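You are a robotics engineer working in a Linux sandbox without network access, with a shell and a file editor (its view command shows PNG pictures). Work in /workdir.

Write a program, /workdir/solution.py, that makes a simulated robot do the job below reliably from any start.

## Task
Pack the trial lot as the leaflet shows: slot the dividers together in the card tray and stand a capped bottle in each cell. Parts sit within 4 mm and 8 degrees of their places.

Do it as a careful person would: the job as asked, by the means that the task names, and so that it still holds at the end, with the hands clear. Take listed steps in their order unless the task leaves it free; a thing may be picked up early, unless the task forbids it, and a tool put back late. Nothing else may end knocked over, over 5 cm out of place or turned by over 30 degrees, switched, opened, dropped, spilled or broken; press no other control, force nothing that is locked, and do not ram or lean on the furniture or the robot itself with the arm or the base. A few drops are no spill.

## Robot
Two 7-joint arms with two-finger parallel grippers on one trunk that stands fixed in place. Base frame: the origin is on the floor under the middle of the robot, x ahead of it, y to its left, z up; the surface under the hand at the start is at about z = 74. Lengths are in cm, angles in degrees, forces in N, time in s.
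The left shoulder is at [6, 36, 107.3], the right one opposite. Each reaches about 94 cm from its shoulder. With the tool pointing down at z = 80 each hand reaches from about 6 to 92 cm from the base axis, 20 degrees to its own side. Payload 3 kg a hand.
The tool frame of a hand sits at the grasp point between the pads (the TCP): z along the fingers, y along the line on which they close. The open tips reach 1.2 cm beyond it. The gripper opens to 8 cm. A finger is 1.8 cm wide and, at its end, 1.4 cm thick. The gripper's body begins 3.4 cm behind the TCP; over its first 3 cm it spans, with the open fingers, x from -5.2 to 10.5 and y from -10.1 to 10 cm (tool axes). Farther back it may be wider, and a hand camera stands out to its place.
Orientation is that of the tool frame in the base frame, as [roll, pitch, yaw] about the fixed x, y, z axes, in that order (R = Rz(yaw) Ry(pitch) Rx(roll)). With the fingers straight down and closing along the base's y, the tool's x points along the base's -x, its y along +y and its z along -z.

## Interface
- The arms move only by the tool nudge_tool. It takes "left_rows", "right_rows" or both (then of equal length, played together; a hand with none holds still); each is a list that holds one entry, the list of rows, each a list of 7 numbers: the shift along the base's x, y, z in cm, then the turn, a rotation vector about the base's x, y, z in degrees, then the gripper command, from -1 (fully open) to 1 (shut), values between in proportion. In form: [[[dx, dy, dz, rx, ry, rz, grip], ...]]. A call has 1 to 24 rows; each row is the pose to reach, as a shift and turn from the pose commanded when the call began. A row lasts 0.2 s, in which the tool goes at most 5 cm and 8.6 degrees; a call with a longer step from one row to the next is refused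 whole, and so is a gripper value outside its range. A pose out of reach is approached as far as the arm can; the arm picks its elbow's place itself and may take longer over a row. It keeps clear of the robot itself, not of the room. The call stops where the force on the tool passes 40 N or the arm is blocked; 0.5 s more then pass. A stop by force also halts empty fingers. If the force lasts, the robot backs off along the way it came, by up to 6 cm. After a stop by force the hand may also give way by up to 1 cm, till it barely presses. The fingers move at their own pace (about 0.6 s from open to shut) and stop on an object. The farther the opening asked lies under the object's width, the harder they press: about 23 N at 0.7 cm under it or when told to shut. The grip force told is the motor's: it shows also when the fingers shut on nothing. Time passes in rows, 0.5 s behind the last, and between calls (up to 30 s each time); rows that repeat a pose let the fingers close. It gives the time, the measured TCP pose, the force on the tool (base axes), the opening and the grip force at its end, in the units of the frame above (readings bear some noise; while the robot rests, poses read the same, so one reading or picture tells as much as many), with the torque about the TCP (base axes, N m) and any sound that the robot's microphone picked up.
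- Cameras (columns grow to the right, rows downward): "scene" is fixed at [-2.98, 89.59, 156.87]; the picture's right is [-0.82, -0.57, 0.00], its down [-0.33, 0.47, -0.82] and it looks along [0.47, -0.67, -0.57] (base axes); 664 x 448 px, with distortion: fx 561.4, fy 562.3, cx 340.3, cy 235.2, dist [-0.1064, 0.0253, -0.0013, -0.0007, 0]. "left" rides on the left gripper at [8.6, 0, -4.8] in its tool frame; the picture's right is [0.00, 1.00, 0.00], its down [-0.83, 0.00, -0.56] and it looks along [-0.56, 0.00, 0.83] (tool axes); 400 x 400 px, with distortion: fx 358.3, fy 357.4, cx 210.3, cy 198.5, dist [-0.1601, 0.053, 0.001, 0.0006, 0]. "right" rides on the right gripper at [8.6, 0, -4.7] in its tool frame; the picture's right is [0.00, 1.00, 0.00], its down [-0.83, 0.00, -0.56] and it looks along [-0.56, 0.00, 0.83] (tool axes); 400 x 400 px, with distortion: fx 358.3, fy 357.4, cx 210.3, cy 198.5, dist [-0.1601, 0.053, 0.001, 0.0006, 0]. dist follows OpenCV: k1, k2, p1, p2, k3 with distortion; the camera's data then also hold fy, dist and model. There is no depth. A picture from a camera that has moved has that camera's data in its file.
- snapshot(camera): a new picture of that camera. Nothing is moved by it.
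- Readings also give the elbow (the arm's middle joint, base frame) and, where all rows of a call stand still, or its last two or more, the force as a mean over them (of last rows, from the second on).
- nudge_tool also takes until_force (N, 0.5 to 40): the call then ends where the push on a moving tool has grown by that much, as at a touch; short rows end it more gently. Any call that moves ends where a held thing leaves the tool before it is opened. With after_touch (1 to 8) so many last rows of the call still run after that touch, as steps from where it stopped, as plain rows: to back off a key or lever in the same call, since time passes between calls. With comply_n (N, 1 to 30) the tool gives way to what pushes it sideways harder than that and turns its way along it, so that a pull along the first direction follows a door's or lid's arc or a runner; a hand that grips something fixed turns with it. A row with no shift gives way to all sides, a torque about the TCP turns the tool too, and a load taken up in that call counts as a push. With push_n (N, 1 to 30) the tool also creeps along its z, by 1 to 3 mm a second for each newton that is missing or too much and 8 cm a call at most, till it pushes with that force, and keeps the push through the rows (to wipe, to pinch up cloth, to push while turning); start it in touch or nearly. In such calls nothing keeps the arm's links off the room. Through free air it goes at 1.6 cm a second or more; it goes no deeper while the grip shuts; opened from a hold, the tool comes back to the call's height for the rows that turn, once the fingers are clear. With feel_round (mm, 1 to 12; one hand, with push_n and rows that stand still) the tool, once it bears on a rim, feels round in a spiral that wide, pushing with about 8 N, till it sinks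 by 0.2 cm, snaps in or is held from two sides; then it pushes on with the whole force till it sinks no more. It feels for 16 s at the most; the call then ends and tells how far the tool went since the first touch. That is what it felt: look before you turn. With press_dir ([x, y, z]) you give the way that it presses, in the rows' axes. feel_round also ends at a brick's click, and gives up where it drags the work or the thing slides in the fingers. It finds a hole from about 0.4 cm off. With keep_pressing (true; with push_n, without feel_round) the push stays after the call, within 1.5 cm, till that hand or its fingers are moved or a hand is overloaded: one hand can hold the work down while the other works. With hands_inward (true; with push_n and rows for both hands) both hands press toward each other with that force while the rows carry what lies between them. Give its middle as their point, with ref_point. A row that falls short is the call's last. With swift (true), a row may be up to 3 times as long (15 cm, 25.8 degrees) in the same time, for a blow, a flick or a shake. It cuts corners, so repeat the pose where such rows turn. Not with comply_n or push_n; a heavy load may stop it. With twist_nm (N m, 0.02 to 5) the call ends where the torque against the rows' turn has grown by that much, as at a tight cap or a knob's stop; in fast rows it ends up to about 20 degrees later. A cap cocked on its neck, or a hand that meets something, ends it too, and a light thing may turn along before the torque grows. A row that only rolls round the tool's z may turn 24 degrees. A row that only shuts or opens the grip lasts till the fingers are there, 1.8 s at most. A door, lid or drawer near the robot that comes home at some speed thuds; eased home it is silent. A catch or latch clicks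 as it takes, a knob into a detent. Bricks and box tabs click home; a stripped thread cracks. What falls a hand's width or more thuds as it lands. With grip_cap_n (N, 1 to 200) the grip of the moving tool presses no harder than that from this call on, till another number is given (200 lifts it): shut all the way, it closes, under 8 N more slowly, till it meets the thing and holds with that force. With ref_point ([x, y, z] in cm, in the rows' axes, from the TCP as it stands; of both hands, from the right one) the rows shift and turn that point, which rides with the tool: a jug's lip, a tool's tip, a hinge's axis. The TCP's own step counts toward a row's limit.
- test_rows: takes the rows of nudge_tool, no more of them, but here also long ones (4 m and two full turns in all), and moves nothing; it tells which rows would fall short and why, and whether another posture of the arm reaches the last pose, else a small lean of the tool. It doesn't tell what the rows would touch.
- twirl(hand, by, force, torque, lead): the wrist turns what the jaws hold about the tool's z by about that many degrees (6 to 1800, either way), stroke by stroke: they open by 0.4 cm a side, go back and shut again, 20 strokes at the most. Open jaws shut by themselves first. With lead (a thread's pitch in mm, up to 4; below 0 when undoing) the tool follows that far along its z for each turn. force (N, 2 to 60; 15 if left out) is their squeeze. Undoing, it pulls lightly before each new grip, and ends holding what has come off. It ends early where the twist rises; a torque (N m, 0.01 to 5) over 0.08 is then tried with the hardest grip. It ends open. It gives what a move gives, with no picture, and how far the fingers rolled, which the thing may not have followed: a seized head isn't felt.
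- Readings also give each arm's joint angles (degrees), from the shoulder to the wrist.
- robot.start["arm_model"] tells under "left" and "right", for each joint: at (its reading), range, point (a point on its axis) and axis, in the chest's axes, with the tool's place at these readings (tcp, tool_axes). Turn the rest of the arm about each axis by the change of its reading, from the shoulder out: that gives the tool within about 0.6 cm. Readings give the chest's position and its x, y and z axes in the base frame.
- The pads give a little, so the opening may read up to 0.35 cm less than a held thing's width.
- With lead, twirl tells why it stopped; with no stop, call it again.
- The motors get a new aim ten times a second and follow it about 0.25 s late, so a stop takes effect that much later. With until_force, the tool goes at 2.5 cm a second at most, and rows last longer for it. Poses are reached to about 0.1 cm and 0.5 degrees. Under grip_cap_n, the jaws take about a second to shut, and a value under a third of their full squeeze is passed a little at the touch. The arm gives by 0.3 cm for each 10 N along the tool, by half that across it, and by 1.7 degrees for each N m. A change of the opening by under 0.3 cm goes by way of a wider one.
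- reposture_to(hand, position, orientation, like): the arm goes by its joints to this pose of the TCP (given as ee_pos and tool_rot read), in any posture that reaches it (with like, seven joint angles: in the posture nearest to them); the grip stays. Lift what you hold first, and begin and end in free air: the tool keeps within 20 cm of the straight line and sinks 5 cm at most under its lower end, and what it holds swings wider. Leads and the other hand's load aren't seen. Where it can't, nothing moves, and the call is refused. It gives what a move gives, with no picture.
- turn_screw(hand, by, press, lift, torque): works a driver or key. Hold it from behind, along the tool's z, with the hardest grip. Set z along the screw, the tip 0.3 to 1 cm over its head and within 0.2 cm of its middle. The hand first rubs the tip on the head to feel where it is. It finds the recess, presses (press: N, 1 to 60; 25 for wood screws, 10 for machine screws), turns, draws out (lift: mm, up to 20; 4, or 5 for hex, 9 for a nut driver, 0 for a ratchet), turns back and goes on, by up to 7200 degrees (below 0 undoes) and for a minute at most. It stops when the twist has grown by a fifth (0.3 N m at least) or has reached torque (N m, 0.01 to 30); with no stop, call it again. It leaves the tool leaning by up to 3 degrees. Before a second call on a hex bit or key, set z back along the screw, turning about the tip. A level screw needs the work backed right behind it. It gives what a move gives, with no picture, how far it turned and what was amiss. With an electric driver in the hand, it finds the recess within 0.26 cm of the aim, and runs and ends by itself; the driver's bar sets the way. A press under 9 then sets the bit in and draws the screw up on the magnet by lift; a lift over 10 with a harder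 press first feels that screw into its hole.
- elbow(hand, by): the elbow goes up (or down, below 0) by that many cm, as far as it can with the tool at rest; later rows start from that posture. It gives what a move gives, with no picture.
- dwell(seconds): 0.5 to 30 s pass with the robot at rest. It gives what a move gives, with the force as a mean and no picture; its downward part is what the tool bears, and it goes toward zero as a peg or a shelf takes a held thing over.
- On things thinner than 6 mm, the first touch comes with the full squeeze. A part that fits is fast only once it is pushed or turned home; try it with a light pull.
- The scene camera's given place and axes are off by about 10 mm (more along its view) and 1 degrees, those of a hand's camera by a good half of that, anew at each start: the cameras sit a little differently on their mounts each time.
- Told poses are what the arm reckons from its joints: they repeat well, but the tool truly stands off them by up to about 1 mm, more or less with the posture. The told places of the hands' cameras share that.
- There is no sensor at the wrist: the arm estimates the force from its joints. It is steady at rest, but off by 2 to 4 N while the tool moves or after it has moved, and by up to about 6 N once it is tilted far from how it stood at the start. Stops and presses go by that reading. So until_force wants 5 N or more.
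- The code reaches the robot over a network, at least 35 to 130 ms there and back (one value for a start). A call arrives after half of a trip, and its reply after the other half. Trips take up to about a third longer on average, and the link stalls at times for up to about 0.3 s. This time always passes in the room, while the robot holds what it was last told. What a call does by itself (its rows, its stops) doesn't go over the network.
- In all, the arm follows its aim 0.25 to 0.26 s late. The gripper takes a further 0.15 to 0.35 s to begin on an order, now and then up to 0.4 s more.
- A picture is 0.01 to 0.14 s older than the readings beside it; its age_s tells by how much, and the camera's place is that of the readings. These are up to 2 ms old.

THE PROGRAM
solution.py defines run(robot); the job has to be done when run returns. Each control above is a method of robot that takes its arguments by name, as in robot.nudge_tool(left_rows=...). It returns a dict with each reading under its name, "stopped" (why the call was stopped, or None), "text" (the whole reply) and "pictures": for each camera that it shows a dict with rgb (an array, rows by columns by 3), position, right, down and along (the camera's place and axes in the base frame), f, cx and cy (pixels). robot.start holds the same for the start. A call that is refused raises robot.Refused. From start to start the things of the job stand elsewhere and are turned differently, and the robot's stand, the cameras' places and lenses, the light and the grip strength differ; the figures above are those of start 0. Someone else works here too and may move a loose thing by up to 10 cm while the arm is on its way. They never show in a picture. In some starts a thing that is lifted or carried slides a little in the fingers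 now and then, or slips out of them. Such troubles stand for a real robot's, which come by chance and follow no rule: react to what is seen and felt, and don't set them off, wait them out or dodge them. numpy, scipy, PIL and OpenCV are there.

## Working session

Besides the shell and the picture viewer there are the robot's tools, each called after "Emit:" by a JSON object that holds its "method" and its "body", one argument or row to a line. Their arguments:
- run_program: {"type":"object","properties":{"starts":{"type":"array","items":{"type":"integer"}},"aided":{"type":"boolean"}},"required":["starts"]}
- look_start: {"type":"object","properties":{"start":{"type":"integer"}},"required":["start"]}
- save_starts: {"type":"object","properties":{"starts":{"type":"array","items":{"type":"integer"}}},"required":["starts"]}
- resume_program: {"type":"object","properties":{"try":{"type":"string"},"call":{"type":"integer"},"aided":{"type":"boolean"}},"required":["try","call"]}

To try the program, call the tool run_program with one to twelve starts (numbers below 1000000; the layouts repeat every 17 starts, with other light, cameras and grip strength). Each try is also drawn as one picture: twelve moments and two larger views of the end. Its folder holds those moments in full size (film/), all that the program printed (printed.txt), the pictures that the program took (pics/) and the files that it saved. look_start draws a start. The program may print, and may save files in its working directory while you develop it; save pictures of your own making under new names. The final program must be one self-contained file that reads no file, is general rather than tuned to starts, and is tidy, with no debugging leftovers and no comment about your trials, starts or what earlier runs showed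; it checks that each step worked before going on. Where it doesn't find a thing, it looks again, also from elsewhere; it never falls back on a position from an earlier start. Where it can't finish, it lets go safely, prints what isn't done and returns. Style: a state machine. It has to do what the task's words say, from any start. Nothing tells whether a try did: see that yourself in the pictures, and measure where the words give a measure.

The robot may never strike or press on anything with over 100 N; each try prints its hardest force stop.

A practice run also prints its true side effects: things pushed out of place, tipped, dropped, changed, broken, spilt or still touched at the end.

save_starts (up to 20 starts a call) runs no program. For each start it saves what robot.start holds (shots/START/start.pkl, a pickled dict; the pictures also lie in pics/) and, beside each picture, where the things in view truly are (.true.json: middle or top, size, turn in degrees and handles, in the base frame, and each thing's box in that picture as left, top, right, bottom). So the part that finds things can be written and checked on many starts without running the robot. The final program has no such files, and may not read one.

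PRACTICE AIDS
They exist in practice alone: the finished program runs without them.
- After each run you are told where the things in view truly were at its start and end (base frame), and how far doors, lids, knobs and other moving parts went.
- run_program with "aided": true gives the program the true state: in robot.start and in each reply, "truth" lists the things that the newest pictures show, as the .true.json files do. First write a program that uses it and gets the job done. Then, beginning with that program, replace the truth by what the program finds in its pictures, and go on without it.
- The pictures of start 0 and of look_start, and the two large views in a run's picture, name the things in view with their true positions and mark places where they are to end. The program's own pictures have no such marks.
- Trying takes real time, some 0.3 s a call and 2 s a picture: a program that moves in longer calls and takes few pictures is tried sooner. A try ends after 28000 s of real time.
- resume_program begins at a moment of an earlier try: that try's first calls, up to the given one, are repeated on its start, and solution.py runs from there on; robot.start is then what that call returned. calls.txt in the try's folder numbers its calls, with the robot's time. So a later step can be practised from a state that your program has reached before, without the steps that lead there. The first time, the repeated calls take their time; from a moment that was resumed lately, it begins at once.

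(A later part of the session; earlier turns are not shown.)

```bash
cd /workdir && sed -n 1,460p job.py
```

```text
from vis import *  #DEV


# ---------------------------------------------------------------- the hands

class Lost(Exception):
    """The held thing has left the fingers."""


class Blocked(Exception):
    """A move could not be made, or did not get to its end."""


class Hand:
    def __init__(self, robot, name):
        self.robot, self.name, self.side = robot, name, 1 if name == "left" else -1
        self.shoulder = np.array([6.0, 36.0 * self.side, 107.3])
        self.rest = np.array([38.0, 50.0 * self.side, 106.0, 0.0, 0.0])
        self.reading, self.grip, self.least_opening = robot.start, -1.0, None
        self.camera = Camera()
        self.eye = self.pose.inverse() * View(robot.start["pictures"][name], self.camera, self.pose, 8.0).told

    @property
    def pose(self):
        axes = Rotation.from_euler("xyz", self.reading[self.name + "_tool_rot"], degrees=True).as_matrix()
        return Pose(self.reading[self.name + "_ee_pos"], axes)

    @property
    def aim(self):
        pose = self.pose
        return self.aim_at(pose.place, pose.yaw, lean_towards(-pose.axes[:, 2], pose.yaw))

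    @property
    def opening(self):
        return self.reading[self.name + "_opening"]

    @property
    def holding(self):
        return self.least_opening is not None

    def facing(self, place):
        return bearing(np.subtract(place[:3], self.shoulder))

    def aim_at(self, place, yaw, tilt):
        """An aim, with its yaw counted round the way that the last joint can turn."""
        middle = self.facing(place) - 45 * self.side
        return np.array([*place, middle + wrapped(yaw - middle), wrapped(tilt)])

    def spare_reach(self, aim):
        """How far the wrist stays inside its workspace at that aim; below zero the arm can't take it."""
        if abs(aim[3] - self.facing(aim) + 45 * self.side) > 152:
            return -1.0
        axis = tool_pose(aim).axes[:, 2]
        flange = aim[:3] - 21.0 * axis - self.shoulder
        along = flange @ axis
        wrist = math.hypot(along, np.linalg.norm(flange - along * axis) - 8.8)
        return min(71.0 - wrist, wrist - 23.5)

    def rows(self, aims):
        pose = self.pose
        turns = (Rotation.from_matrix(tool_pose(aim).axes @ pose.axes.T).as_rotvec(degrees=True) for aim in aims)
        return {self.name + "_rows": [[np.r_[aim[:3] - pose.place, turn, self.grip].tolist() for aim, turn in zip(aims, turns)]]}

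    def can_follow(self, path):
        """Asks the robot whether the arm can pass through these aims."""
        aims = [aim for a, b in zip([self.aim, *path], path) if np.abs(a - b).max() > 0.3 for aim in between(a, b, 99, 70)]
        try:
            return not aims or "every row is in reach" in self.robot.test_rows(**self.rows(aims[:24]))["text"]
        except self.robot.Refused:
            return False

    def nudge(self, aims, **options):
        self.reading = self.robot.nudge_tool(**self.rows(aims), **options)
        stop = self.reading["stopped"] or ""
        note_reading(self)  #DEV
        if self.holding and ("left the tool" in stop or self.opening < self.least_opening):
            self.least_opening = None
            raise Lost
        if "out of reach" in self.reading["text"] or stop and "as much as was asked" not in stop:
            raise Blocked
        return bool(stop)

    def move(self, *path, step=4.0, **options):
        """Goes along straight lines through the aims and comes to rest; True if a touch ends it before."""
        aims = [aim for a, b in zip([self.aim, *path], path) for aim in between(a, b, step, 7.0)]
        for k in range(0, len(aims), 22):
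            part = aims[k:k + 22]
            if self.nudge(part + part[-1:] * 2, **options):
                return True
        return False

    def feel_to(self, aim, force=7.0, step=0.4):
        """Goes to the aim unless something is in the way, and gives how far short of it the hand stands.

        The force reading is noisy in motion, so a touch only counts when it comes again at the same place."""
        short = math.inf
        for _ in range(5):
            touched = self.move(aim, step=step, until_force=force)
            before, short = short, np.linalg.norm(self.pose.place - aim[:3])
            if not touched or short < 0.3 or before - short < 0.3:
                break
        return short

    def open(self, opening):
        self.grip, self.least_opening = 1 - opening / 4, None
        self.nudge([self.aim] * 2)

    def shut(self, width):
        """Grips a thing of about that width; False if the fingers stop somewhere else."""
        self.grip = 1 - max(0.0, width - 1.0) / 4
        self.nudge([self.aim] * 3)
        if max(0.08, width - 0.4) < self.opening < width + 0.3:
            self.least_opening = max(0.06, width - 0.5)
        return self.holding

    def look(self):
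        view = View(self.robot.snapshot(camera=self.name)["pictures"][self.name], self.camera, self.pose, self.opening)
        note_view(view)  #DEV
        return view


def between(start, goal, step, turn):
    """Aims on the line from start to goal, no farther apart than that step and that turn."""
    count = max(np.linalg.norm(goal[:3] - start[:3]) / step, np.linalg.norm(goal[3:] - start[3:]) / turn, 1)
    return list(np.linspace(start, goal, math.ceil(count) + 1)[1:])


def raised(aim, height):
    return np.r_[aim[:2], max(aim[2], height), aim[3:]]


def shifted(aim, shift):
    return aim + np.r_[shift, 0, 0]


def backed(aim, distance):
    return shifted(aim, -distance * tool_pose(aim).axes[:, 2])


def box_distance(points, low, high):
    return np.linalg.norm(np.maximum(np.maximum(low - points, points - high), 0), axis=1).min(initial=99.0)


def clearance(aim, opening, obstacles):
    """The gap that fingertips, fingers and the gripper's body keep from the obstacle points and from the table."""
    tool, gap = tool_pose(aim), opening / 2
    points = tool.inverse()(obstacles)
    points[:, 1] = np.abs(points[:, 1])
    lows = np.array([(-0.9, gap, -1.2), (-1.3, gap, -3.4), (-5.2, 0, -24)])
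    highs = np.array([(0.9, gap + 1.4, 1.2), (1.3, gap + 3.0, -1.2), (10.5, 10, -3.4)])
    lowest = aim[2] + np.minimum(lows * tool.axes[2], highs * tool.axes[2]).sum(axis=1).min()
    return min(lowest - TABLE, *(box_distance(points, low, high) for low, high in zip(lows, highs)))


# ---------------------------------------------------------------- the parts and their places

class Kind:
    """A kind of part: its extent, points on its surface, and where and how wide it is gripped."""

    def __init__(self, name, low, high, skin, grip_height, width, opening):
        self.name, self.low, self.high, self.skin = name, np.array(low), np.array(high), skin
        self.grip, self.width, self.opening = grip_height * UP, width, opening


def divider_kind(name, half):
    skin = np.array([(x, 0, z) for x in np.linspace(-half, half, 22) for z in (0, -2.9, -5.8)])
    return Kind(name, (-half, -0.15, -5.8), (half, 0.15, 0), skin, -0.9, 0.3, 2.2)


DIVIDERS = {"long": divider_kind("long", 10.7), "short": divider_kind("short", 7.65)}
BOTTLE_SKIN = lathe([(2.3, -4.4), (2.3, -2.5), (2.3, -0.5), (2.3, 1.5), (2.05, 3.1), (2.05, 4.4), (0.8, 4.4)])[::3]
BOTTLE = Kind("bottle", (-2.3, -2.3, -4.4), (2.3, 2.3, 4.4), BOTTLE_SKIN, 3.7, 4.0, 6.2)
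TRAY_SKIN = np.vstack([TRAY_EDGES[::2, 0] - depth * UP for depth in (0, 2.5, 5)])
STAND_SKIN = np.array([(x, y, -4.0) for x in np.linspace(-6, 6, 9) for y in np.linspace(-9, 9, 13)])
SLANTS = (0, 8, -8, 15, -12, 21, 27)                            # tilts of the tool against a part's upright axis
STANDING_UP_SLANTS = (-45, -38, -52, 65, 72)                    # those that suit a bottle both lying and standing
ENTRY_SHIFTS = ((0, 0), (0, 0), (0.2, 0), (-0.2, 0), (0, 0.25), (0, -0.25))


class Part:
    """A loose part and where it is."""

    def __init__(self, kind, pose):
        self.kind, self.pose = kind, pose

    @property
    def upright(self):
        return self.pose.lean < 12

    def yaws(self, first):
        """The yaws at which the fingers meet it squarely."""
        if self.kind is not BOTTLE:
            return self.pose.yaw + np.array([0, 180])
        return first + np.arange(0, 360, 22.5) if self.upright else bearing(self.pose.axes[:, 2]) + np.array([0, 180])


class Seat:
    """The place of a part in the tray."""

    def __init__(self, kind, pose, yaws):
        self.kind, self.pose, self.yaws, self.filled = kind, pose, np.array(yaws), False


def leaflet_seats(tray):
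    """The seats in the leaflet's order: long dividers, short ones, then bottles row by row, each from the far side."""
    far_x, far_y = np.where(tray.place[:2] @ tray.axes[:2, :2] > 0, 1, -1)
    return ([Seat(DIVIDERS["long"], Pose((0, 2.63 * far_y * k, -0.2)), (0, 180)) for k in (1, -1)]
            + [Seat(DIVIDERS["short"], posed((5.25 * far_x * k, 0, -0.2), 90), (0, 180)) for k in (1, 0, -1)]
            + [Seat(BOTTLE, Pose((5.25 * far_x * k, 5.26 * far_y * row, -1.55)), (45, 135, 225, 315))
               for row in (1, 0, -1) for k in (1.5, 0.5, -0.5, -1.5)])


class Transfer:
    """A planned move of one part, to a seat or to another pose."""

    def __init__(self, hand, part, slant, pick, goal, place, seat):
        self.hand, self.part, self.slant, self.pick, self.seat = hand, part, slant, pick, seat
        self.goal, self.turn = goal, place[3] - goal.yaw
        self.held = None        # the part's pose in the tool frame
        self.tries = 0

    def place(self):
        """The aim that brings the held part to its goal."""
        yaw, axis = self.goal.yaw + self.turn, self.held.axes[:, 2]
        tilt = math.degrees(math.atan2(axis[0], -axis[2])) + lean_towards(self.goal.axes[:, 2], yaw)
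        return self.hand.aim_at(self.goal.place - tool_pose((0, 0, 0, yaw, tilt))(self.held.place), yaw, tilt)


# ---------------------------------------------------------------- what is known of the table, and planning on it

class Bench:
    def __init__(self, robot):
        self.hands = [Hand(robot, name) for name in ("left", "right")]
        self.leaflet = np.zeros((0, 3))
        self.tray = self.stand = None
        self.seats, self.parts = [], []
        self.footholds = []     # places where something stood, so that there is table between them

    def loose(self, kind):
        return [part for part in self.parts if part.kind is kind]

    def filled(self):
        return [Part(seat.kind, self.tray * seat.pose) for seat in self.seats if seat.filled]

    def over_tray(self, place, margin=0.0):
        return bool(np.all(np.abs(self.tray.inverse()(place)[:2]) < np.array([11.1, 8.1]) + margin))

    def obstacles(self, but=None):
        points = [self.leaflet] + [part.pose(part.kind.skin) for part in self.parts + self.filled() if part is not but]
        return np.vstack(points + [pose(skin) for pose, skin in ((self.tray, TRAY_SKIN), (self.stand, STAND_SKIN)) if pose])

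    def route(self, hand, start, goal, opening, load=None):
        """A clear path from one aim to another that goes up, across and down; None if there is none."""
        obstacles = self.obstacles()

        def clear(aim):
            if load and box_distance((tool_pose(aim) * load.pose).inverse()(obstacles), load.kind.low, load.kind.high) < 0.3:
                return False
            return hand.spare_reach(aim) > -0.5 and clearance(aim, opening, obstacles) > 0.3

        for inward, height in ((0, CARRY), (12, CARRY), (0, ALOFT), (12, ALOFT), (24, CARRY)):
            ends = [raised(start, height), raised(goal, height)]
            detour = [shifted(aim, -inward * heading(hand.facing(aim))) for aim in ends if inward]
            path = [ends[0], *detour, ends[1]]
            if all(clear(aim) for a, b in zip(path, path[1:]) for aim in between(a, b, 3, 12)):
                return path + [goal]
        return None

    def travel(self, hand, goal, load=None, step=4.0):
        path = self.route(hand, hand.aim, goal, hand.opening, load)
        if path is None:
            raise Blocked
        hand.move(*path, step=step)

    def park(self, hand):
        if apart(hand.aim, hand.rest) > 1 or abs(hand.aim[2] - hand.rest[2]) > 1:
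            hand.move(*self.route(hand, hand.aim, hand.rest, hand.opening) or (raised(hand.aim, ALOFT), hand.rest))

    def make_room_for(self, hand):
        for other in self.hands:
            if other is not hand:
                self.park(other)

    def viewpoint(self, hand, target, distance, yaw):
        """An aim at that yaw from which the hand's camera looks at the target; None if there is none."""
        obstacles = self.obstacles()
        for tilt in (22, 12, 0, -10, -20):
            eye = tool_pose((0, 0, 0, yaw, tilt)) * hand.eye.moved(hand.camera.mount)
            aim = hand.aim_at(target - eye((0, -0.1 * distance, distance)), yaw, tilt)
            if aim[2] > CARRY - 2 and hand.spare_reach(aim) > 0.5 and clearance(aim, 8.0, obstacles) > 2:
                return aim
        return None

    def look_from(self, hand, aims):
        """Views from those of the aims that the hand can get to."""
        self.make_room_for(hand)
        for aim in aims:
            path = None if aim is None else self.route(hand, hand.aim, aim, hand.opening)
            if path and hand.can_follow(path):
                hand.move(*path)
                yield hand.look()

    def look_at(self, hand, target, distance, count):
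        """Up to so many views of a target, from different sides, beginning near the hand's present yaw."""
        yaw = hand.facing(target) + np.clip(wrapped(hand.aim[3] - hand.facing(target)), -60, 60)
        aims = (self.viewpoint(hand, target + side * heading(yaw + 90), far, yaw + turn) for far in (distance, distance + 10)
                for turn, side in ((0, 0), (-40, -3), (40, 3), (-80, 0), (80, 0)))
        return list(itertools.islice(self.look_from(hand, aims), count))

    def nearest_hand(self, place):
        return min(self.hands, key=lambda hand: apart(hand.shoulder, place))

    def fit_tray(self, views, load=None):
        """Brings the tray's pose up to date; False if the views don't show it near there."""
        edges = np.vstack([TRAY_EDGES] + [placed(DIVIDER_EDGES[seat.kind.name], seat.pose) for seat in self.seats
                                          if seat.filled and seat.kind is not BOTTLE])
        solids = [part.pose(CAP * (1.15, 1.15, 1.0)) for part in self.parts + self.filled() if part.kind is BOTTLE]
        if load:
            solids.append(load.pose(BODY * 1.05 if load.kind is BOTTLE else box(load.kind.low - (0.3, 0.2, 1.5), load.kind.high + 0.2)))
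        result = fit(views, card_outline(edges, solids), self.tray, (0.2, 0.2, 0, 0, 0, 0.7), (8, 5, 3, 2, 2))
        note('fit_tray', round(result.share, 2), round(result.count), (self.tray.inverse() * result.pose).place[:2].round(2), round((self.tray.inverse() * result.pose).yaw, 2), true_error('tray', result.pose))  #DEV
        if result.good(0.55, 30):
            self.tray = result.pose
        return result.good(0.55, 30)

    def find_tray(self):
        """Finds the tray again after it has been moved."""
        views = self.look_at(self.nearest_hand(self.tray.place), self.tray.place, 38, 2)
        yaws, last = self.tray.yaw + np.arange(-88, 90, 2), self.tray
        for view in views:
            self.tray = search(view, TRAY_EDGES[::2], CARD, last.place, 13, RIM, yaws)[0][1]
            if self.fit_tray(views):
                return True
        self.tray = last
        return False

    def find_dividers(self, place):
        """Looks for the full stand of dividers near a place."""
        views = self.look_at(self.nearest_hand(place), np.r_[place[:2], RIM], 29, 2)
        for view in views:
            score, pose = search(view, STAND_EDGES[::3], CARD, place, 9, RIM, np.arange(0, 360, 2))[0]
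            result = fit(views, card_outline(STAND_EDGES), pose, (1, 1, 0.05, 0, 0, 2))
            note('stand', round(score, 2), round(result.share, 2), result.pose.place.round(2), round(result.pose.yaw, 1))  #DEV
            if score > 0.55 and result.good(0.65, 200):
                self.stand = result.pose
                for name, slot in STAND:
                    pose = fit(views, card_outline(DIVIDER_EDGES[name]), self.stand * slot, (0.2, 0.2, 0, 0, 0, 1)).pose
                    self.parts.append(Part(DIVIDERS[name], pose))
                    note('  divider', (self.stand.inverse() * pose).place.round(2), true_error(name, pose))  #DEV
                self.footholds.append(self.stand.place)
                return True
        return False

    def watch_bottles(self, views, on_tray=False):
        """Brings the loose bottles up to date with the views; gives those that the views show."""
        fixed = [self.tray(TRAY_SOLID * 1.03)] + ([self.stand(STAND_SOLID * (1.8, 1, 1) + (0, 0, 2))] if self.stand else [])
        packed = [part.pose for part in self.filled() if part.kind is BOTTLE]
        poses = [pose for pose in standing_bottles(views, packed) if not self.over_tray(pose.place)]
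        explained = [pose(solid * 1.15) for pose in poses + packed for solid in (BODY, CAP)]
        poses += fallen_bottles(views, explained + fixed, [TABLE + 2.35])
        if on_tray:
            poses += [pose for pose in fallen_bottles(views, explained, [RIM + 2.2, RIM + 5.1]) if self.over_tray(pose.place, 2)]
        fresh = [Part(BOTTLE, pose) for pose in poses]
        for part in self.loose(BOTTLE):
            cover = fixed + [other.pose(CAP) for other in fresh]
            replaced = any(np.linalg.norm(part.pose.place - pose.place) < 4 for pose in poses)
            if replaced or bottle_colours(views, part.pose, cover)[1] < 0.3:
                self.parts.remove(part)
        self.parts += fresh
        self.footholds += [pose.place for pose in poses]
        return fresh

    def holds(self, hand, part, yaws, slants, opening, obstacles):
        """For each slant, the (cost, aim) pairs at which the hand can be closed round the part."""
        grip, found = part.pose(part.kind.grip), {slant: [] for slant in slants}
        obstacles = obstacles[np.linalg.norm(obstacles - grip, axis=1) < 28]
        for yaw, slant in itertools.product(yaws, slants):
            aim = hand.aim_at(grip, yaw, slant + (0 if part.upright else lean_towards(part.pose.axes[:, 2], yaw)))
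            spare = min(hand.spare_reach(aim), hand.spare_reach(raised(aim, CARRY)))
            gap = clearance(aim, opening, obstacles) if spare > 0 else 0
            if gap > 0.15:
                awkward = abs(aim[3] - hand.facing(aim) + 20 * hand.side) / 8 + max(0.0, abs(aim[4]) - 40)
                found[slant].append((awkward + 8 * max(0.0, 2 - spare) + 40 * max(0.0, 1 - gap), aim))
        return found

    def pick_holds(self, hand, part, slants):
        return self.holds(hand, part, part.yaws(self.tray.yaw), slants, part.kind.opening, self.obstacles(but=part))

    def seat_holds(self, hand, seat, tray):
        """The holds at a seat with the tray at that pose, once all the seats before it are filled."""
        before = [(tray * other.pose)(other.kind.skin) for other in self.seats[:self.seats.index(seat)]]
        others = [part.pose(part.kind.skin) for part in self.loose(BOTTLE) if not self.over_tray(part.pose.place)]
        obstacles = np.vstack([self.leaflet, tray(TRAY_SKIN), *before, *(others if seat.kind is not BOTTLE else [])])
        goal = tray * seat.pose
        return self.holds(hand, Part(seat.kind, goal), goal.yaw + seat.yaws, SLANTS, seat.kind.width + 1.2, obstacles)

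    def pairings(self, hand, part, picks, goal, places, seat=None):
        """(cost, transfer) for each way of joining a hold on the part to a hold of the same slant at its goal."""
        base = apart(hand.shoulder, part.pose.place) / 2 + apart(part.pose.place, goal.place) / 4
        return [(base + 2 * abs(slant) + a + b + abs(pick[3] - place[3]) / 12, Transfer(hand, part, slant, pick, goal, place, seat))
                for slant in places for (a, pick), (b, place) in itertools.product(picks[slant], places[slant])]

    def ways_to_seat(self, seat):
        """Ways to fill a seat. Cheapest are those that leave a part in reach of each later seat."""
        parts = [part for part in self.loose(seat.kind) if part.upright]
        seats = [other for other in self.seats if other.kind is seat.kind and not other.filled]
        costs, ways = np.full((len(seats), len(parts)), 1000.0), []
        for hand in self.hands:
            picks = [self.pick_holds(hand, part, SLANTS) for part in parts]
            for i, other in enumerate(seats):
                places = self.seat_holds(hand, other, self.tray)
                for j, part in enumerate(parts):
                    pairs = self.pairings(hand, part, picks[j], self.tray * other.pose, places, other)
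                    costs[i, j] = min([costs[i, j]] + [cost for cost, _ in pairs])
                    ways += [(j, *pair) for pair in pairs if other is seat]
        later = [np.delete(np.delete(costs, seats.index(seat), 0), j, 1) for j in range(len(parts))]
        later = [rest[linear_sum_assignment(rest)].sum() for rest in later]
        return [(cost + later[j], transfer) for j, cost, transfer in ways]

    def free_spots(self, part):
        """Places on the table with room round them, the roomiest near the middle of the robot's reach first."""
        spots = level_grid(self.tray.place, 60, 5.0, TABLE).reshape(-1, 3)
        spots = spots[Delaunay(np.array(self.footholds)[:, :2], qhull_options="QJ").find_simplex(spots[:, :2]) >= 0]
        room = KDTree(self.obstacles(but=part)[:, :2]).query(spots[:, :2])[0]
        merit = np.minimum(room, 14) - np.hypot(spots[:, 0] - 52, spots[:, 1]) / 6
        return [spots[k] for k in np.argsort(-merit) if room[k] > 5.5 and not self.over_tray(spots[k])][:16]

    def ways_aside(self, part, seat):
        """Ways to stand a bottle where the hand that serves the seat can get it, or else to lay it down more handily."""
        slants = SLANTS if part.upright else STANDING_UP_SLANTS + (-75, -90, 90, 75, -20, 0)
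        served = {hand: self.seat_holds(hand, seat, self.tray) for hand in self.hands}
        picks, obstacles, ways = {hand: self.pick_holds(hand, part, slants) for hand in self.hands}, self.obstacles(but=part), []
        for rank, spot in enumerate(self.free_spots(part)):
            goals = [(0, Part(BOTTLE, Pose(spot + 4.4 * UP)))]
            if not part.upright and rank < 6:
                goals += [(400, Part(BOTTLE, posed(spot + 2.35 * UP, yaw, 90))) for yaw in (-90, -45, 0, 45, 90)]
            for cost, goal in goals:
                onward = {hand: self.holds(hand, goal, goal.yaws(0)[::2 if goal.upright else 1], SLANTS if goal.upright else STANDING_UP_SLANTS[:3], BOTTLE.opening, obstacles) for hand in self.hands}
                if not any(holds and (served[hand].get(slant) or not goal.upright) for hand in self.hands for slant, holds in onward[hand].items()):
                    continue
                for hand in self.hands:
                    usable = [slant for slant in slants if picks[hand][slant]]
                    places = self.holds(hand, goal, goal.yaws(0), usable, BOTTLE.opening, obstacles)
                    ways += [(cost + 3 * rank + more, transfer) for more, transfer in self.pairings(hand, part, picks[hand], goal.pose, places)]
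        return ways

    def first_workable(self, ways):
        """The cheapest of the transfers whose whole path is clear and that the arm can follow."""
        refused = []
        for _, transfer in sorted(ways, key=lambda way: way[0]):
            hand, part, pick = transfer.hand, transfer.part, transfer.pick
            transfer.held = in_hand(pick, part)
            place = transfer.place()
            mark = np.r_[pick, place, 100 * hand.side]
            if any(np.abs(mark - other).max() < 5 or np.abs(np.delete(mark - other, (3, 8))).max() < 1 and np.abs(mark - other).max() < 30 for other in refused):
                continue
            there = self.route(hand, hand.aim, backed(pick, 10), part.kind.opening)
            onward = there and self.route(hand, pick, raised(place, CARRY), part.kind.width, Part(part.kind, transfer.held))
            if onward:
                self.make_room_for(hand)
```

```bash
cd /workdir && sed -n '461,$p' job.py
```

```text
                if hand.can_follow([*there, pick, *onward, place]):
                    return transfer
            note('  refused', hand.name, pick.round(0), place.round(0), bool(there), bool(onward))  #DEV
            refused.append(mark)
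            if len(refused) > 40:
                break
        return None


def in_hand(aim, part):
    """The pose that a part takes in the tool frame when the fingers close on it: midway between them, and square."""
    pose = tool_pose(aim).inverse() * part.pose
    return posed(pose.place * (1, 0, 1), 0, lean_towards(pose.axes[:, 2], 0))


# ---------------------------------------------------------------- the state machine

class Job:
    """Each state is a method that does one step, checks it, and returns the next state."""

    def __init__(self, robot):
        self.robot, self.bench = robot, Bench(robot)
        self.views, self.heaps = [], []
        self.transfer = None
        self.surveys = self.searches = self.setbacks = self.transfers = 0
        self.trouble = None

    def run(self):
        state = self.survey
        while state:
            note('STATE', state.__name__)  #DEV
            try:
                state = state()
            except Lost:
                state = self.setback(self.find_lost, "a part keeps slipping from the fingers")
            except (Blocked, self.robot.Refused):
                note_exception()  #DEV
                state = self.setback(self.back_off, "the arm keeps being blocked")

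    def setback(self, state, trouble):
        self.setbacks += 1
        note('SETBACK', state.__name__, trouble)  #DEV
        return state if self.setbacks <= 25 else self.give_up(trouble)

    def give_up(self, trouble):
        self.trouble = self.trouble or trouble
        return self.finish

    def overview(self):
        """Views of the whole table from high above; each call takes them from somewhat different places."""
        views, shift = [], (0, 5, -4)[self.surveys % 3]
        self.surveys += 1
        stations = [(45, 48, 20), (45, 27, 20), (45, 7, 20), (66, 7, -4), (66, 27, -4), (66, 48, -4)]
        for hand in self.bench.hands:
            aims = [np.array([x + shift, hand.side * (y + shift), 111, 0, tilt], float) for x, y, tilt in stations]
            views += self.bench.look_from(hand, aims)
        return views

    # ---- getting to know the table

    def survey(self):
        bench = self.bench
        for hand in bench.hands:
            hand.move(raised(hand.aim, ALOFT), hand.rest)
        self.views += self.overview()
        for hand in bench.hands:
            hand.camera.balance([view for view in self.views if view.camera is hand.camera])
        bench.leaflet = find_leaflet(self.views, margin=3.0)
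        self.heaps = card_heaps(self.views, 3)
        note('leaflet', len(bench.leaflet), bench.leaflet[[0, -1]].round(1).tolist() if len(bench.leaflet) else None, 'heaps', [h[:2].tolist() for h in self.heaps])  #DEV
        if not len(bench.leaflet) and self.surveys < 2:
            return self.survey
        return self.calibrate

    def calibrate(self):
        """Finds the tray with each hand's camera, and from several views of it the error of that camera's mount."""
        bench = self.bench
        for hand in bench.hands[::-1]:
            places = [bench.tray.place] if bench.tray else sorted(self.heaps[:2], key=lambda heap: abs(heap[1])) + self.heaps[2:]
            if not any(self.calibrate_on(hand, place) for place in places):
                return self.survey if self.surveys < 3 else self.give_up("the tray was not found")
        bench.seats = leaflet_seats(bench.tray)
        bench.footholds.append(bench.tray.place)
        return self.find_parts

    def calibrate_on(self, hand, place):
        bench, camera, outline = self.bench, hand.camera, card_outline(TRAY_EDGES)
        camera.mount = np.zeros(6)
        views = bench.look_at(hand, np.r_[place[:2], RIM], 33, 1)
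        guesses = [search(view, TRAY_EDGES[::2], CARD, place, 8, RIM + rise, np.arange(0, 180, 2))[0]
                   for view in views for rise in np.arange(-3.6, 3.7, 1.2)]
        score, pose = max(guesses, key=lambda guess: guess[0], default=(0, None))
        note('tray guess', hand.name, round(score, 2), pose and pose.place.round(1))  #DEV
        if score < 0.55:
            return False
        eye = views[0].eye
        tray = posed(views[0].at_height(views[0].project([pose.place]), RIM)[0], pose.yaw)
        camera.mount[:3] = (tray.place - pose.place) @ eye.axes
        tray = fit(views, outline, tray, (1, 1, 0, 0, 0, 2), (8, 6, 4, 3), camera).pose
        facing = hand.facing(tray.place)
        around = [bench.viewpoint(hand, tray.place, 26, facing + turn * hand.side) for turn in range(100, -181, -10)]
        around = [aim for aim in around if aim is not None]
        aims = [bench.viewpoint(hand, tray.place + side * heading(facing + 90), 28, facing) for side in (-9, 9)]
        aims += [around[k] for k in sorted({round(share * (len(around) - 1)) for share in np.linspace(0, 1, 4)}) if around]
        for view in bench.look_from(hand, aims):
            views.append(view)
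            tray = fit(views, outline, tray, (1, 1, 0, 0, 0, 2), (14, 10, 7, 5, 3), camera).pose
        result = fit(views + [view for view in self.views if view.camera is camera], outline, tray, (1, 1, 0, 0, 0, 2), (4, 3, 2, 2), camera)
        note('calibrated', hand.name, len(views), round(result.share, 2), camera.mount[:3].round(2), np.degrees(camera.mount[3:]).round(2), true_error('tray', result.pose))  #DEV
        if len(views) < 4 or not result.good(0.6, 500):
            return False
        bench.tray = result.pose
        self.views += views
        return True

    def find_parts(self):
        bench = self.bench
        leaflet = find_leaflet(self.views, margin=1.0)
        bench.leaflet = leaflet if len(leaflet) else bench.leaflet
        places = [heap for heap in card_heaps(self.views, 4) if not bench.over_tray(heap)]
        if not bench.stand and not any(bench.find_dividers(place) for place in places[:2]):
            if self.surveys >= 3:
                return self.give_up("the dividers were not found")
            self.views = self.overview()
            return self.find_parts
        bench.watch_bottles(self.views)
        note('leaflet', len(bench.leaflet), bench.leaflet[[0, -1]].round(1).tolist() if len(bench.leaflet) else None, 'bottles', len(bench.loose(BOTTLE)), [(p.pose.place[:2].round(0).tolist(), round(p.pose.lean)) for p in bench.loose(BOTTLE)])  #DEV
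        if len(bench.loose(BOTTLE)) < 12 and self.surveys < 2:
            self.views += self.overview()
            return self.find_parts
        self.views = []
        if STOP_AFTER_SURVEY: return None  #DEV
        return self.draw_tray_near

    def draw_tray_near(self):
        """Where some seat is out of both hands' reach, pinches a wall and slides the tray the least way that helps."""
        bench = self.bench

        def out_of_reach(tray):
            return any(not any(any(bench.seat_holds(hand, seat, tray).values()) for hand in bench.hands) for seat in bench.seats)

        if not out_of_reach(bench.tray):
            return self.choose
        others = KDTree(np.vstack([part.pose(part.kind.skin) for part in bench.parts])[:, :2])
        for distance, turn in itertools.product((2.5, 3.5, 4.5, 6, 8), (0, 20, -20, 40, -40)):
            shift = -distance * heading(turn)
            goal = Pose(bench.tray.place + shift, bench.tray.axes)
            if others.query(goal(TRAY_SKIN)[:, :2])[0].min() > 0.8 and not out_of_reach(Pose(goal.place - shift / distance / 2, goal.axes)):
                break
        else:
            return self.choose
        hand, wall = bench.nearest_hand(bench.tray.place), DIVIDERS["short"]
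        walls = [bench.tray * posed((x, y, 0), yaw) for x, y, yaw in ((10.7, 0, 90), (-10.7, 0, 90), (0, 7.9, 0), (0, -7.9, 0))]
        part = Part(wall, min(walls, key=lambda pose: pose.place @ -shift))
        obstacles = np.vstack([bench.leaflet] + [other.pose(other.kind.skin) for other in bench.parts])
        holds = bench.holds(hand, part, part.yaws(0), SLANTS, 3.0, np.vstack([obstacles, obstacles - shift / 2, obstacles - shift]))
        note('shift', shift.round(1), {slant: len(found) for slant, found in holds.items()})  #DEV
        for _, aim in sorted(((cost + 2 * abs(slant), aim) for slant in holds for cost, aim in holds[slant]), key=lambda hold: hold[0])[:1]:
            bench.make_room_for(hand)
            hand.open(3.0)
            bench.travel(hand, backed(aim, 10))
            if bench.fit_tray([hand.look()]) and hand.feel_to(aim, step=0.8) < 0.5:
                hand.shut(0.5)
                hand.least_opening = None
                hand.feel_to(shifted(aim, shift), force=20)
                hand.open(3.0)
            hand.move(raised(hand.aim, CARRY))
            bench.tray = goal
        return self.choose if bench.find_tray() else self.give_up("the tray was lost from sight")

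    # ---- moving one part

    def choose(self):
        """Plans the next transfer: into the first empty seat if that can be done, else one that helps towards it."""
        bench = self.bench
        seat = next((seat for seat in bench.seats if not seat.filled), None)
        if seat is None:
            return self.inspect
        if self.transfers > 45:
            return self.give_up("too many tries were needed")
        bottles = bench.loose(BOTTLE)
        in_the_way = [part for part in bottles if bench.over_tray(part.pose.place) and not part.upright]
        self.transfer = None if in_the_way else bench.first_workable(bench.ways_to_seat(seat))
        if seat.kind is BOTTLE:
            for part in in_the_way or sorted(bottles, key=lambda part: not part.upright):
                self.transfer = self.transfer or bench.first_workable(bench.ways_aside(part, seat))
        if self.transfer:
            t = self.transfer; note('PLAN', bench.seats.index(seat), t.hand.name, t.part.kind.name, 'seat' if t.seat else 'aside', t.slant, t.pick.round(1), t.place().round(1))  #DEV
        return self.approach if self.transfer else self.search_again

    def approach(self):
        """Looks at the part from above and again from close by, so that it is known to be still."""
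        bench, transfer = self.bench, self.transfer
        hand, part = transfer.hand, transfer.part
        hand.open(part.kind.opening)
        bench.travel(hand, backed(transfer.pick, 10))
        for distance, tolerance in ((4.0, 1.5), (None, 0.35)):
            pose = self.sight(part, hand.look())
            if pose is None or np.linalg.norm(pose(part.kind.grip) - part.pose(part.kind.grip)) > tolerance:
                note('  moved', distance, pose and pose.place.round(2), part.pose.place.round(2))  #DEV
                hand.move(backed(transfer.pick, 10))
                return self.setback(self.find_moved, "a part is not where it was seen")
            note('  sight', (pose.place - part.pose.place).round(2), round(pose.lean, 1), true_error(part.kind.name, pose))  #DEV
            if distance:
                part.pose = pose
                yaw = min(part.yaws(transfer.pick[3]), key=lambda yaw: abs(wrapped(yaw - transfer.pick[3])))
                transfer.pick = hand.aim_at(pose(part.kind.grip), yaw, transfer.pick[4])
                hand.move(backed(transfer.pick, distance), step=2.0)
        if clearance(transfer.pick, part.kind.opening, bench.obstacles(but=part)) < 0.05:
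            hand.move(backed(transfer.pick, 10))
            return self.setback(self.choose, "there is no room for the fingers")
        return self.grasp

    def sight(self, part, view):
        """The part's pose as the view shows it, or None."""
        if part.kind is not BOTTLE:
            result = fit([view], card_outline(DIVIDER_EDGES[part.kind.name]), part.pose, (0.04, 0.2, 0, 0, 0, 0.5), (8, 5, 3, 2, 2))
            return result.pose if result.good(0.55, 20) else None
        self.bench.parts.remove(part)
        twins = [other for other in self.bench.watch_bottles([view]) if np.linalg.norm(other.pose.place - part.pose.place) < 2]
        self.bench.parts = [other for other in self.bench.parts if other not in twins] + [part]
        sigma = (0.5, 0.5, 0.08, 1.5, 1.5, 0) if part.upright else (0.08, 0.5, 0.5, 4, 1, 0)
        return fit_bottle([view], twins[0].pose if twins and part.upright == twins[0].upright else part.pose, sigma)

    def grasp(self):
        bench, transfer = self.bench, self.transfer
        hand, part = transfer.hand, transfer.part
        self.transfers += 1
        if hand.feel_to(transfer.pick, force=8.0, step=0.5) > 0.45 or not hand.shut(part.kind.width):
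            note('  no grip', hand.opening, (hand.aim - transfer.pick).round(2))  #DEV
            hand.open(part.kind.opening)
            hand.move(backed(hand.aim, 10), step=2.0)
            return self.setback(self.find_moved, "a part cannot be gripped")
        note('  gripped', hand.opening, (hand.aim - transfer.pick).round(2))  #DEV
        transfer.held = in_hand(hand.aim, part)
        bench.parts.remove(part)
        hand.move(raised(hand.aim, part.pose.place[2] + 15 if bench.over_tray(part.pose.place) else CARRY), step=1.5)
        if part.kind is BOTTLE:
            self.check_hold(hand.look(), (0.2, 0.08, 0.5, 0, 1.5, 0))
        return self.carry

    def check_hold(self, view, sigma):
        """Measures how the bottle sits in the fingers: it may lean, or have slid."""
        transfer, tool = self.transfer, self.transfer.hand.pose
        fits = [fit([view], bottle_outline(), tool * transfer.held * Pose(-slide * UP), sigma, (12, 8, 5, 3, 2, 2)) for slide in (0, 0.7)]
        best = max(fits, key=lambda result: result.share)
        d = transfer.held.inverse() * tool.inverse() * best.pose; note('  hold', [round(f.share, 2) for f in fits], d.place.round(2), round(d.lean, 1), true_error('bottle', best.pose))  #DEV
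        if best.good(0.6, 30):
            transfer.held = tool.inverse() * best.pose

    def carry(self):
        """Brings the part over its goal, and there measures the tray again."""
        bench, transfer = self.bench, self.transfer
        hand, kind = transfer.hand, transfer.part.kind
        bench.travel(hand, raised(transfer.place(), CARRY), Part(kind, transfer.held), step=3.0)
        if transfer.seat:
            view = hand.look()
            if kind is BOTTLE:
                self.check_hold(view, (0.02, 0, 0.5, 0, 0.2, 0))
            if not bench.fit_tray([view], Part(kind, hand.pose * transfer.held)):
                return self.setback(self.put_back, "the tray is not where it was seen")
            transfer.goal = bench.tray * transfer.seat.pose
        return self.lower

    def lower(self):
        """Lowers the part by touch. Where it stands on an edge, it is lifted and tried again a little aside."""
        transfer = self.transfer
        hand = transfer.hand
        place = shifted(transfer.place(), transfer.goal.axes[:, :2] @ ENTRY_SHIFTS[transfer.tries])
        hand.move(shifted(place, (8.0 if transfer.seat else 6.5) * UP), step=2.0)
        note('  entry', (hand.aim - place).round(2), true_error(transfer.part.kind.name, hand.pose * transfer.held))  #DEV
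        short = hand.feel_to(shifted(place, -0.15 * UP))
        if transfer.seat and 0.4 < short < 5:
            short = hand.feel_to(shifted(place, -0.15 * UP), force=14.0, step=0.3)
        note('  lowered', round(short, 2), (hand.aim - place).round(2))  #DEV
        if short < 2.0:
            return self.release
        hand.move(raised(hand.aim, CARRY), step=1.5)
        transfer.tries += 1
        if transfer.seat and transfer.tries < len(ENTRY_SHIFTS):
            return self.carry
        return self.setback(self.put_back, "a part does not go into its place")

    def release(self):
        bench, transfer = self.bench, self.transfer
        hand, part = transfer.hand, transfer.part
        part.pose = Pose(np.r_[(hand.pose * transfer.held).place[:2], transfer.goal.place[2]], transfer.goal.axes)
        hand.open(part.kind.width + 1.2 if transfer.seat else part.kind.opening)
        hand.move(backed(hand.aim, 3), raised(backed(hand.aim, 10), CARRY), step=2.5)
        bench.parts.append(part)
        return self.check_seat if transfer.seat else self.choose

    def check_seat(self):
        """Sees that the part sits in its seat. One that doesn't counts as loose, and is picked up again."""
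        bench, transfer = self.bench, self.transfer
        hand, part, seat = transfer.hand, transfer.part, transfer.seat
        views = [hand.look()]
        if part.kind is not BOTTLE:
            across = heading(hand.aim[3] + 90)
            aside = [shifted(hand.aim, side * across) for side in sorted((-7, 7), key=lambda side: side * across @ heading(hand.facing(hand.aim)))]
            views += itertools.islice(bench.look_from(hand, aside), 1)
        if not bench.fit_tray(views):
            bench.find_tray()
        pose = self.sitting(seat, views) or self.sitting(seat, bench.look_at(hand, (bench.tray * seat.pose).place, 24, 2))
        if pose and self.well_seated(seat, pose):
            seat.filled = True
            bench.parts.remove(part)
            return self.choose
        if pose:
            part.pose = pose
            return self.setback(self.choose, "a part does not sit right")
        bench.parts.remove(part)
        return self.setback(self.find_lost, "a part is not in its seat")

    def sitting(self, seat, views):
        """The pose of the part that the views show in or just above a seat, or None."""
        bench, fits = self.bench, []
        caps = [part.pose(CAP * (1.1, 1.1, 1.0)) for part in bench.filled() if part.kind is BOTTLE and seat.kind is not BOTTLE]
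        for rise in (0, 0.8, 1.6):
            start = bench.tray * seat.pose * Pose(rise * UP)
            if seat.kind is BOTTLE:
                fits.append(fit(views, bottle_outline(with_body=False), start, (0.2, 0.2, 0.4, 0, 0, 0)))
            else:
                fits.append(fit(views, card_outline(DIVIDER_EDGES[seat.kind.name], caps), start, (0.1, 0.2, 0.4, 0, 1, 1)))
        best = max(fits, key=lambda result: result.share)
        d = (bench.tray * seat.pose).inverse() * best.pose; note('  sitting', [round(f.share, 2) for f in fits], round(best.count), d.place.round(2), round(d.lean, 1), round(d.yaw, 1), true_seat(seat))  #DEV
        white = seat.kind is not BOTTLE or bottle_colours(views, best.pose)[0] > 0.7
        return best.pose if best.good(0.5, 20) and white else None

    def well_seated(self, seat, pose):
        error = (self.bench.tray * seat.pose).inverse() * pose
        return np.hypot(*error.place[:2]) < 0.4 and error.place[2] < 0.3 and error.lean < 2

    # ---- setbacks

    def put_back(self):
        """Sets the held part down where it was picked up, and looks for the tray."""
        transfer = self.transfer
        if transfer.goal is not transfer.part.pose:
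            transfer.seat, transfer.tries, transfer.goal = None, 0, transfer.part.pose
            transfer.turn = transfer.pick[3] - transfer.goal.yaw
            state = self.carry()
            if state == self.lower and self.lower() == self.release:
                self.release()
                return self.choose if self.bench.find_tray() else self.give_up("the tray was lost from sight")
        return self.give_up("a part could be neither seated nor put back")

    def back_off(self):
        """After a blocked move: goes up, and takes up the work again from what is known."""
        for hand in self.bench.hands:
            if hand.aim[2] < CARRY:
                hand.move(raised(hand.aim, CARRY), step=1.5)
        if any(hand.holding for hand in self.bench.hands):
            return self.put_back
        if not self.bench.seats:
            return self.survey
        return self.choose if self.bench.stand else self.find_parts

    def find_moved(self):
        """Looks from higher up for a part that was not where it had been seen."""
        bench, hand, part = self.bench, self.transfer.hand, self.transfer.part
        self.robot.dwell(seconds=1.0)
        views = bench.look_at(hand, part.pose.place, 36, 1)
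        if part.kind is BOTTLE:
            bench.parts.remove(part)
            bench.watch_bottles(views, on_tray=bench.over_tray(part.pose.place))
            return self.choose
        return self.search_again

    def find_lost(self):
        """Lets a dropped part come to rest, and looks for it round the place where it fell."""
        bench, hand = self.bench, self.transfer.hand
        place = np.r_[hand.aim[:2], TABLE + 4]
        hand.open(8.0)
        hand.move(raised(hand.aim, CARRY))
        self.robot.dwell(seconds=3.0)
        views = bench.look_at(hand, place, 38, 2)
        bench.watch_bottles(views)
        if bench.over_tray(place, 12):
            self.check_tray()
        return self.choose

    def check_tray(self):
        """Looks at the whole tray: where it stands, which seats are filled, and whether a bottle lies on it."""
        bench = self.bench
        views = bench.look_at(bench.nearest_hand(bench.tray.place), bench.tray.place, 30, 2)
        if not bench.fit_tray(views):
            bench.find_tray()
        bench.watch_bottles(views, on_tray=True)
        for seat in bench.seats:
            if seat.kind is BOTTLE and not seat.filled:
                pose = self.sitting(seat, views)
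                seat.filled = bool(pose) and self.well_seated(seat, pose)
        return views

    def search_again(self):
        """No part can be brought to the next seat: looks over the whole table once more."""
        self.searches += 1
        if self.searches > 3:
            return self.give_up("no part for the next seat was found within reach")
        self.check_tray()
        self.bench.watch_bottles(self.overview())
        return self.choose

    # ---- the end

    def inspect(self):
        bench = self.bench
        views = bench.look_at(bench.nearest_hand(bench.tray.place), bench.tray.place, 30, 2)
        bench.fit_tray(views)
        for seat in bench.seats:
            if seat.kind is BOTTLE:
                pose = self.sitting(seat, views)
                if not (pose and self.well_seated(seat, pose)):
                    seat.filled = False
                    bench.parts += [Part(BOTTLE, pose)] if pose else []
        if all(seat.filled for seat in bench.seats):
            return self.finish
        return self.setback(self.choose, "a bottle does not sit right")

    def finish(self):
        """Sets down whatever is still held, clears the hands away, and tells what is not done."""
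        for hand in self.bench.hands:
            for step in (self.let_go, self.bench.park):
                try:
                    step(hand)
                except (Lost, Blocked, self.robot.Refused):
                    continue
        missing = [seat.kind.name for seat in self.bench.seats if not seat.filled]
        if self.trouble:
            print(f"Not done, as {self.trouble}. Still to be packed: {', '.join(missing) or 'everything'}.")
        else:
            print("The five dividers and twelve bottles are in the tray.")

    def let_go(self, hand):
        if hand.holding:
            hand.feel_to(shifted(hand.aim, (TABLE + 2 - hand.aim[2]) * UP))
            hand.open(self.transfer.part.kind.opening)


def run(robot):
    Job(robot).run()
```

```bash
cd /workdir && cat devhead.py build.py
```

```text
import pickle, time, traceback, os
STOP_AFTER_SURVEY = False
_LOG = open('log.txt', 'w'); _S = dict(truth=None, clock=0, n=0, t0=time.time(), state='')
def note(*a):
    if a[0] == 'STATE': _S['state'] = a[1]
    _LOG.write(f"{_S['clock']:6.1f} " + ' '.join(map(str, a)) + '\n'); _LOG.flush()
def note_exception(): note(traceback.format_exc()[-700:])
def note_reading(hand):
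    r = hand.reading
    extra = [l[:140] for l in r['text'].split('\n') if l and not l.startswith(('left_', 'right_', 'chest', 'clock', 'left joints', 'right joints', 'truth'))]
    if extra: note('    TEXT', hand.name, hand.aim.round(1), r[hand.name + '_wrist_force'], hand.opening, extra)
def note_view(view): note('    pic', _S['n'])
def _near(name, place):
    c = [t for t in _S['truth'] or [] if name in t['name']]
    return min(c, key=lambda t: np.linalg.norm(np.array(t['centre']) - place)) if c else None
def true_error(name, pose):
    place = pose(np.array([0, 0, {'tray': -3.15, 'bottle': 0}.get(name, -2.9)]))
    t = _near(name, place)
    if t is None: return ''
    return f"<err {(place - t['centre']).round(2)} " + (f"tilt {t['tilt']}>" if name == 'bottle' else f"{(pose.yaw - t['yaw'] + 90) % 180 - 90:.1f}>")
def true_seat(seat):
    t = _near('tray', np.zeros(3))
    if t is None: return ''
    out = []
    for yaw in (t['yaw'], t['yaw'] + 180):
        g = posed(np.array(t['centre']) + [0, 0, 3.15], yaw) * seat.pose
        c = g([0, 0, 0 if seat.kind.name == 'bottle' else -2.9]); b = _near(seat.kind.name, c)
        if b: out.append((abs(wrapped(yaw - _S['job'].bench.tray.yaw)), f"<true {(b['centre'] - c).round(2)} tilt {b['tilt']}>"))
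    return min(out)[1] if out else ''
class Recorder:
    def __init__(s, robot):
        s.r = robot; s.Refused = robot.Refused; s.start = robot.start; s.last = robot.start; s.tape = open('tape.pkl', 'wb')
        _S['truth'] = robot.start.get('truth'); pickle.dump(dict(robot.start), s.tape)
    def __getattr__(s, name):
        def call(**kw):
            try: r = getattr(s.r, name)(**kw)
            except s.Refused as e:
                pickle.dump((name, kw, 'Refused: ' + str(e)), s.tape); note('    REFUSED', name, str(e)[:200]); raise
            pickle.dump((name, kw, dict(r)), s.tape); s.tape.flush()
            if r.get('truth'): _S['truth'] = r['truth']
            if 'clock' in r: _S['clock'] = r['clock']
            if name == 'snapshot': _S['n'] += 1
            if name == 'test_rows' and 'every row' not in r['text']: note('    test_rows', r['text'][:260].replace('\n', ' '))
            return r
        return call
import sys,re
mode=sys.argv[1]; v=open('vis.py').read(); j=open('job.py').read().split('\n',1)[1]
if mode=='final':
    s='\n'.join(l for l in (v+j).split('\n') if not l.rstrip().endswith('#DEV'))
else:
    head=open('devhead.py').read()
    s=v+'\n'+head+j.replace("    Job(robot).run()","    job = _S['job'] = Job(Recorder(robot))\n    try: job.run()\n    except Exception: note_exception(); raise\n    finally: note('END real', round(time.time()-_S['t0']), 'cpu', round(time.process_time()), 'setbacks', job.setbacks, 'trouble', job.trouble)")
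    for extra in sys.argv[2:]: s+='\n'+(open(extra).read() if extra.endswith('.py') else extra)+'\n'
open('solution.py','w').write(s); compile(s,'solution.py','exec'); print(len(s.split('\n')),'lines')
```

```bash
cd /workdir && python3 build.py dev && tail -5 solution.py && ls runs | tail -5 && df -h /workdir | tail -1
```

```text
1421 lines
def run(robot):
    job = _S['job'] = Job(Recorder(robot))
    try: job.run()
    except Exception: note_exception(); raise
    finally: note('END real', round(time.time()-_S['t0']), 'cpu', round(time.process_time()), 'setbacks', job.setbacks, 'trouble', job.trouble)
002_start0
003_start0
/dev/vda        252G  3.0G   79G   4% /
```

Emit:
{"method": "run_program", "body": {
  "starts": [1,6],
  "aided": true
}}

```text
start 1: the program ran to its end; ended at 907 s after 628 calls; force stops 0; side effects: none; picture: runs/008_start1/film.png
truly, at the start (base frame, cm): card tray middle [62.9, 11.4, 77.4], turned -90.0 degrees; short divider middle [50.8, 37.6, 77.7], turned -80.0 degrees; short divider middle [54.4, 38.3, 77.7], turned -80.0 degrees; short divider middle [57.9, 38.9, 77.7], turned -80.0 degrees; long divider middle [61.5, 39.5, 77.7], turned -80.0 degrees; long divider middle [65.0, 40.1, 77.7], turned -80.0 degrees; capped bottle middle [48.5, 18.2, 78.5], turned -148.0 degrees; capped bottle middle [61.7, -12.3, 78.4], turned -23.0 degrees; capped bottle middle [51.3, -35.1, 78.4], turned 139.0 degrees; capped bottle middle [47.5, -3.9, 78.4], turned 158.0 degrees; capped bottle middle [85.7, -23.8, 78.4], turned -116.0 degrees; capped bottle middle [65.2, -25.8, 78.4], turned -66.0 degrees; capped bottle middle [68.4, -37.4, 78.4], turned -100.0 degrees; capped bottle middle [53.2, -15.5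, 78.4], turned -84.0 degrees; capped bottle middle [73.1, -23.3, 78.4], turned 35.0 degrees; capped bottle middle [80.5, 4.7, 78.4], turned -84.0 degrees
truly, at the end (base frame, cm): card tray middle [63.2, 11.5, 77.4], turned -90.0 degrees; short divider middle [63.3, 6.2, 77.5], turned 3.0 degrees; short divider middle [63.3, 11.5, 77.5], turned 1.0 degrees; short divider middle [63.3, 16.7, 77.5], turned 0.0 degrees; long divider middle [65.9, 11.5, 77.5], turned -90.0 degrees; long divider middle [60.6, 11.4, 77.5], turned -90.0 degrees; capped bottle middle [63.4, 19.4, 79.0], turned -148.0 degrees; capped bottle middle [58.0, 19.3, 79.0], turned -24.0 degrees; capped bottle middle [58.1, 8.9, 79.0], turned 162.0 degrees; capped bottle middle [68.5, 19.3, 79.0], turned -180.0 degrees; capped bottle middle [68.6, 14.2, 79.0], turned -94.0 degrees; capped bottle middle [63.4, 3.6, 79.0], turned -66.0 degrees; capped bottle middle [63.4, 8.9, 79.0], turned -78.0 degrees; capped bottle middle [57.9, 14.0, 79.0], turned -83.0 degrees; capped bottle middle [63.3, 14.2, 79.0], turned 35.0 degrees; capped bottle middle [84.9, -4.2, 76.4], turned 162.0 degrees
Not done, as no part for the next seat was found within reach. Still to be packed: bottle.

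start 6: the program ran to its end; ended at 892 s after 593 calls; force stops 0; side effects: none; picture: runs/008_start6/film.png
truly, at the start (base frame, cm): card tray middle [47.8, 17.7, 77.4], turned 172.0 degrees; short divider middle [53.9, 42.4, 77.7], turned -86.0 degrees; short divider middle [57.4, 42.7, 77.7], turned -86.0 degrees; short divider middle [61.0, 43.0, 77.7], turned -86.0 degrees; long divider middle [64.6, 43.2, 77.7], turned -86.0 degrees; long divider middle [68.2, 43.5, 77.7], turned -86.0 degrees; capped bottle middle [40.7, -32.1, 78.4], turned 20.0 degrees; capped bottle middle [36.6, 0.9, 78.4], turned -50.0 degrees; capped bottle middle [49.4, -35.5, 78.4], turned 62.0 degrees; capped bottle middle [45.9, -11.8, 78.4], turned 68.0 degrees; capped bottle middle [47.3, -22.0, 78.4], turned 179.0 degrees; capped bottle middle [40.6, -23.7, 78.4], turned 78.0 degrees; capped bottle middle [57.8, -37.9, 78.4], turned 58.0 degrees; capped bottle middle [56.2, -24.8, 78.4], turned -81.0 degrees; capped bottle middle [62.5, -14.1, 78.4], turned -26.0 degrees; capped bottle middle [72.3, 6.5, 78.4], turned -144.0 degrees
truly, at the end (base frame, cm): card tray middle [48.8, 17.8, 77.4], turned 171.0 degrees; short divider middle [43.7, 18.6, 77.5], turned -99.0 degrees; short divider middle [48.9, 17.8, 77.5], turned -100.0 degrees; short divider middle [54.0, 17.0, 77.5], turned -100.0 degrees; long divider middle [49.2, 20.4, 77.5], turned -9.0 degrees; long divider middle [48.4, 15.2, 77.5], turned -9.0 degrees; capped bottle middle [40.4, 13.9, 79.0], turned 21.0 degrees; capped bottle middle [41.8, 24.1, 79.0], turned -49.0 degrees; capped bottle middle [47.1, 23.3, 79.0], turned 62.0 degrees; capped bottle middle [45.6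, 13.1, 79.0], turned 69.0 degrees; capped bottle middle [46.4, 18.1, 79.0], turned -177.0 degrees; capped bottle middle [41.2, 19.0, 79.0], turned 79.0 degrees; capped bottle middle [50.6, 12.3, 79.0], turned 58.0 degrees; capped bottle middle [51.5, 17.5, 79.0], turned -81.0 degrees; capped bottle middle [52.4, 22.7, 79.0], turned -26.0 degrees; capped bottle middle [56.7, 16.6, 79.0], turned -143.0 degrees
Not done, as a part could be neither seated nor put back. Still to be packed: bottle, bottle.
```

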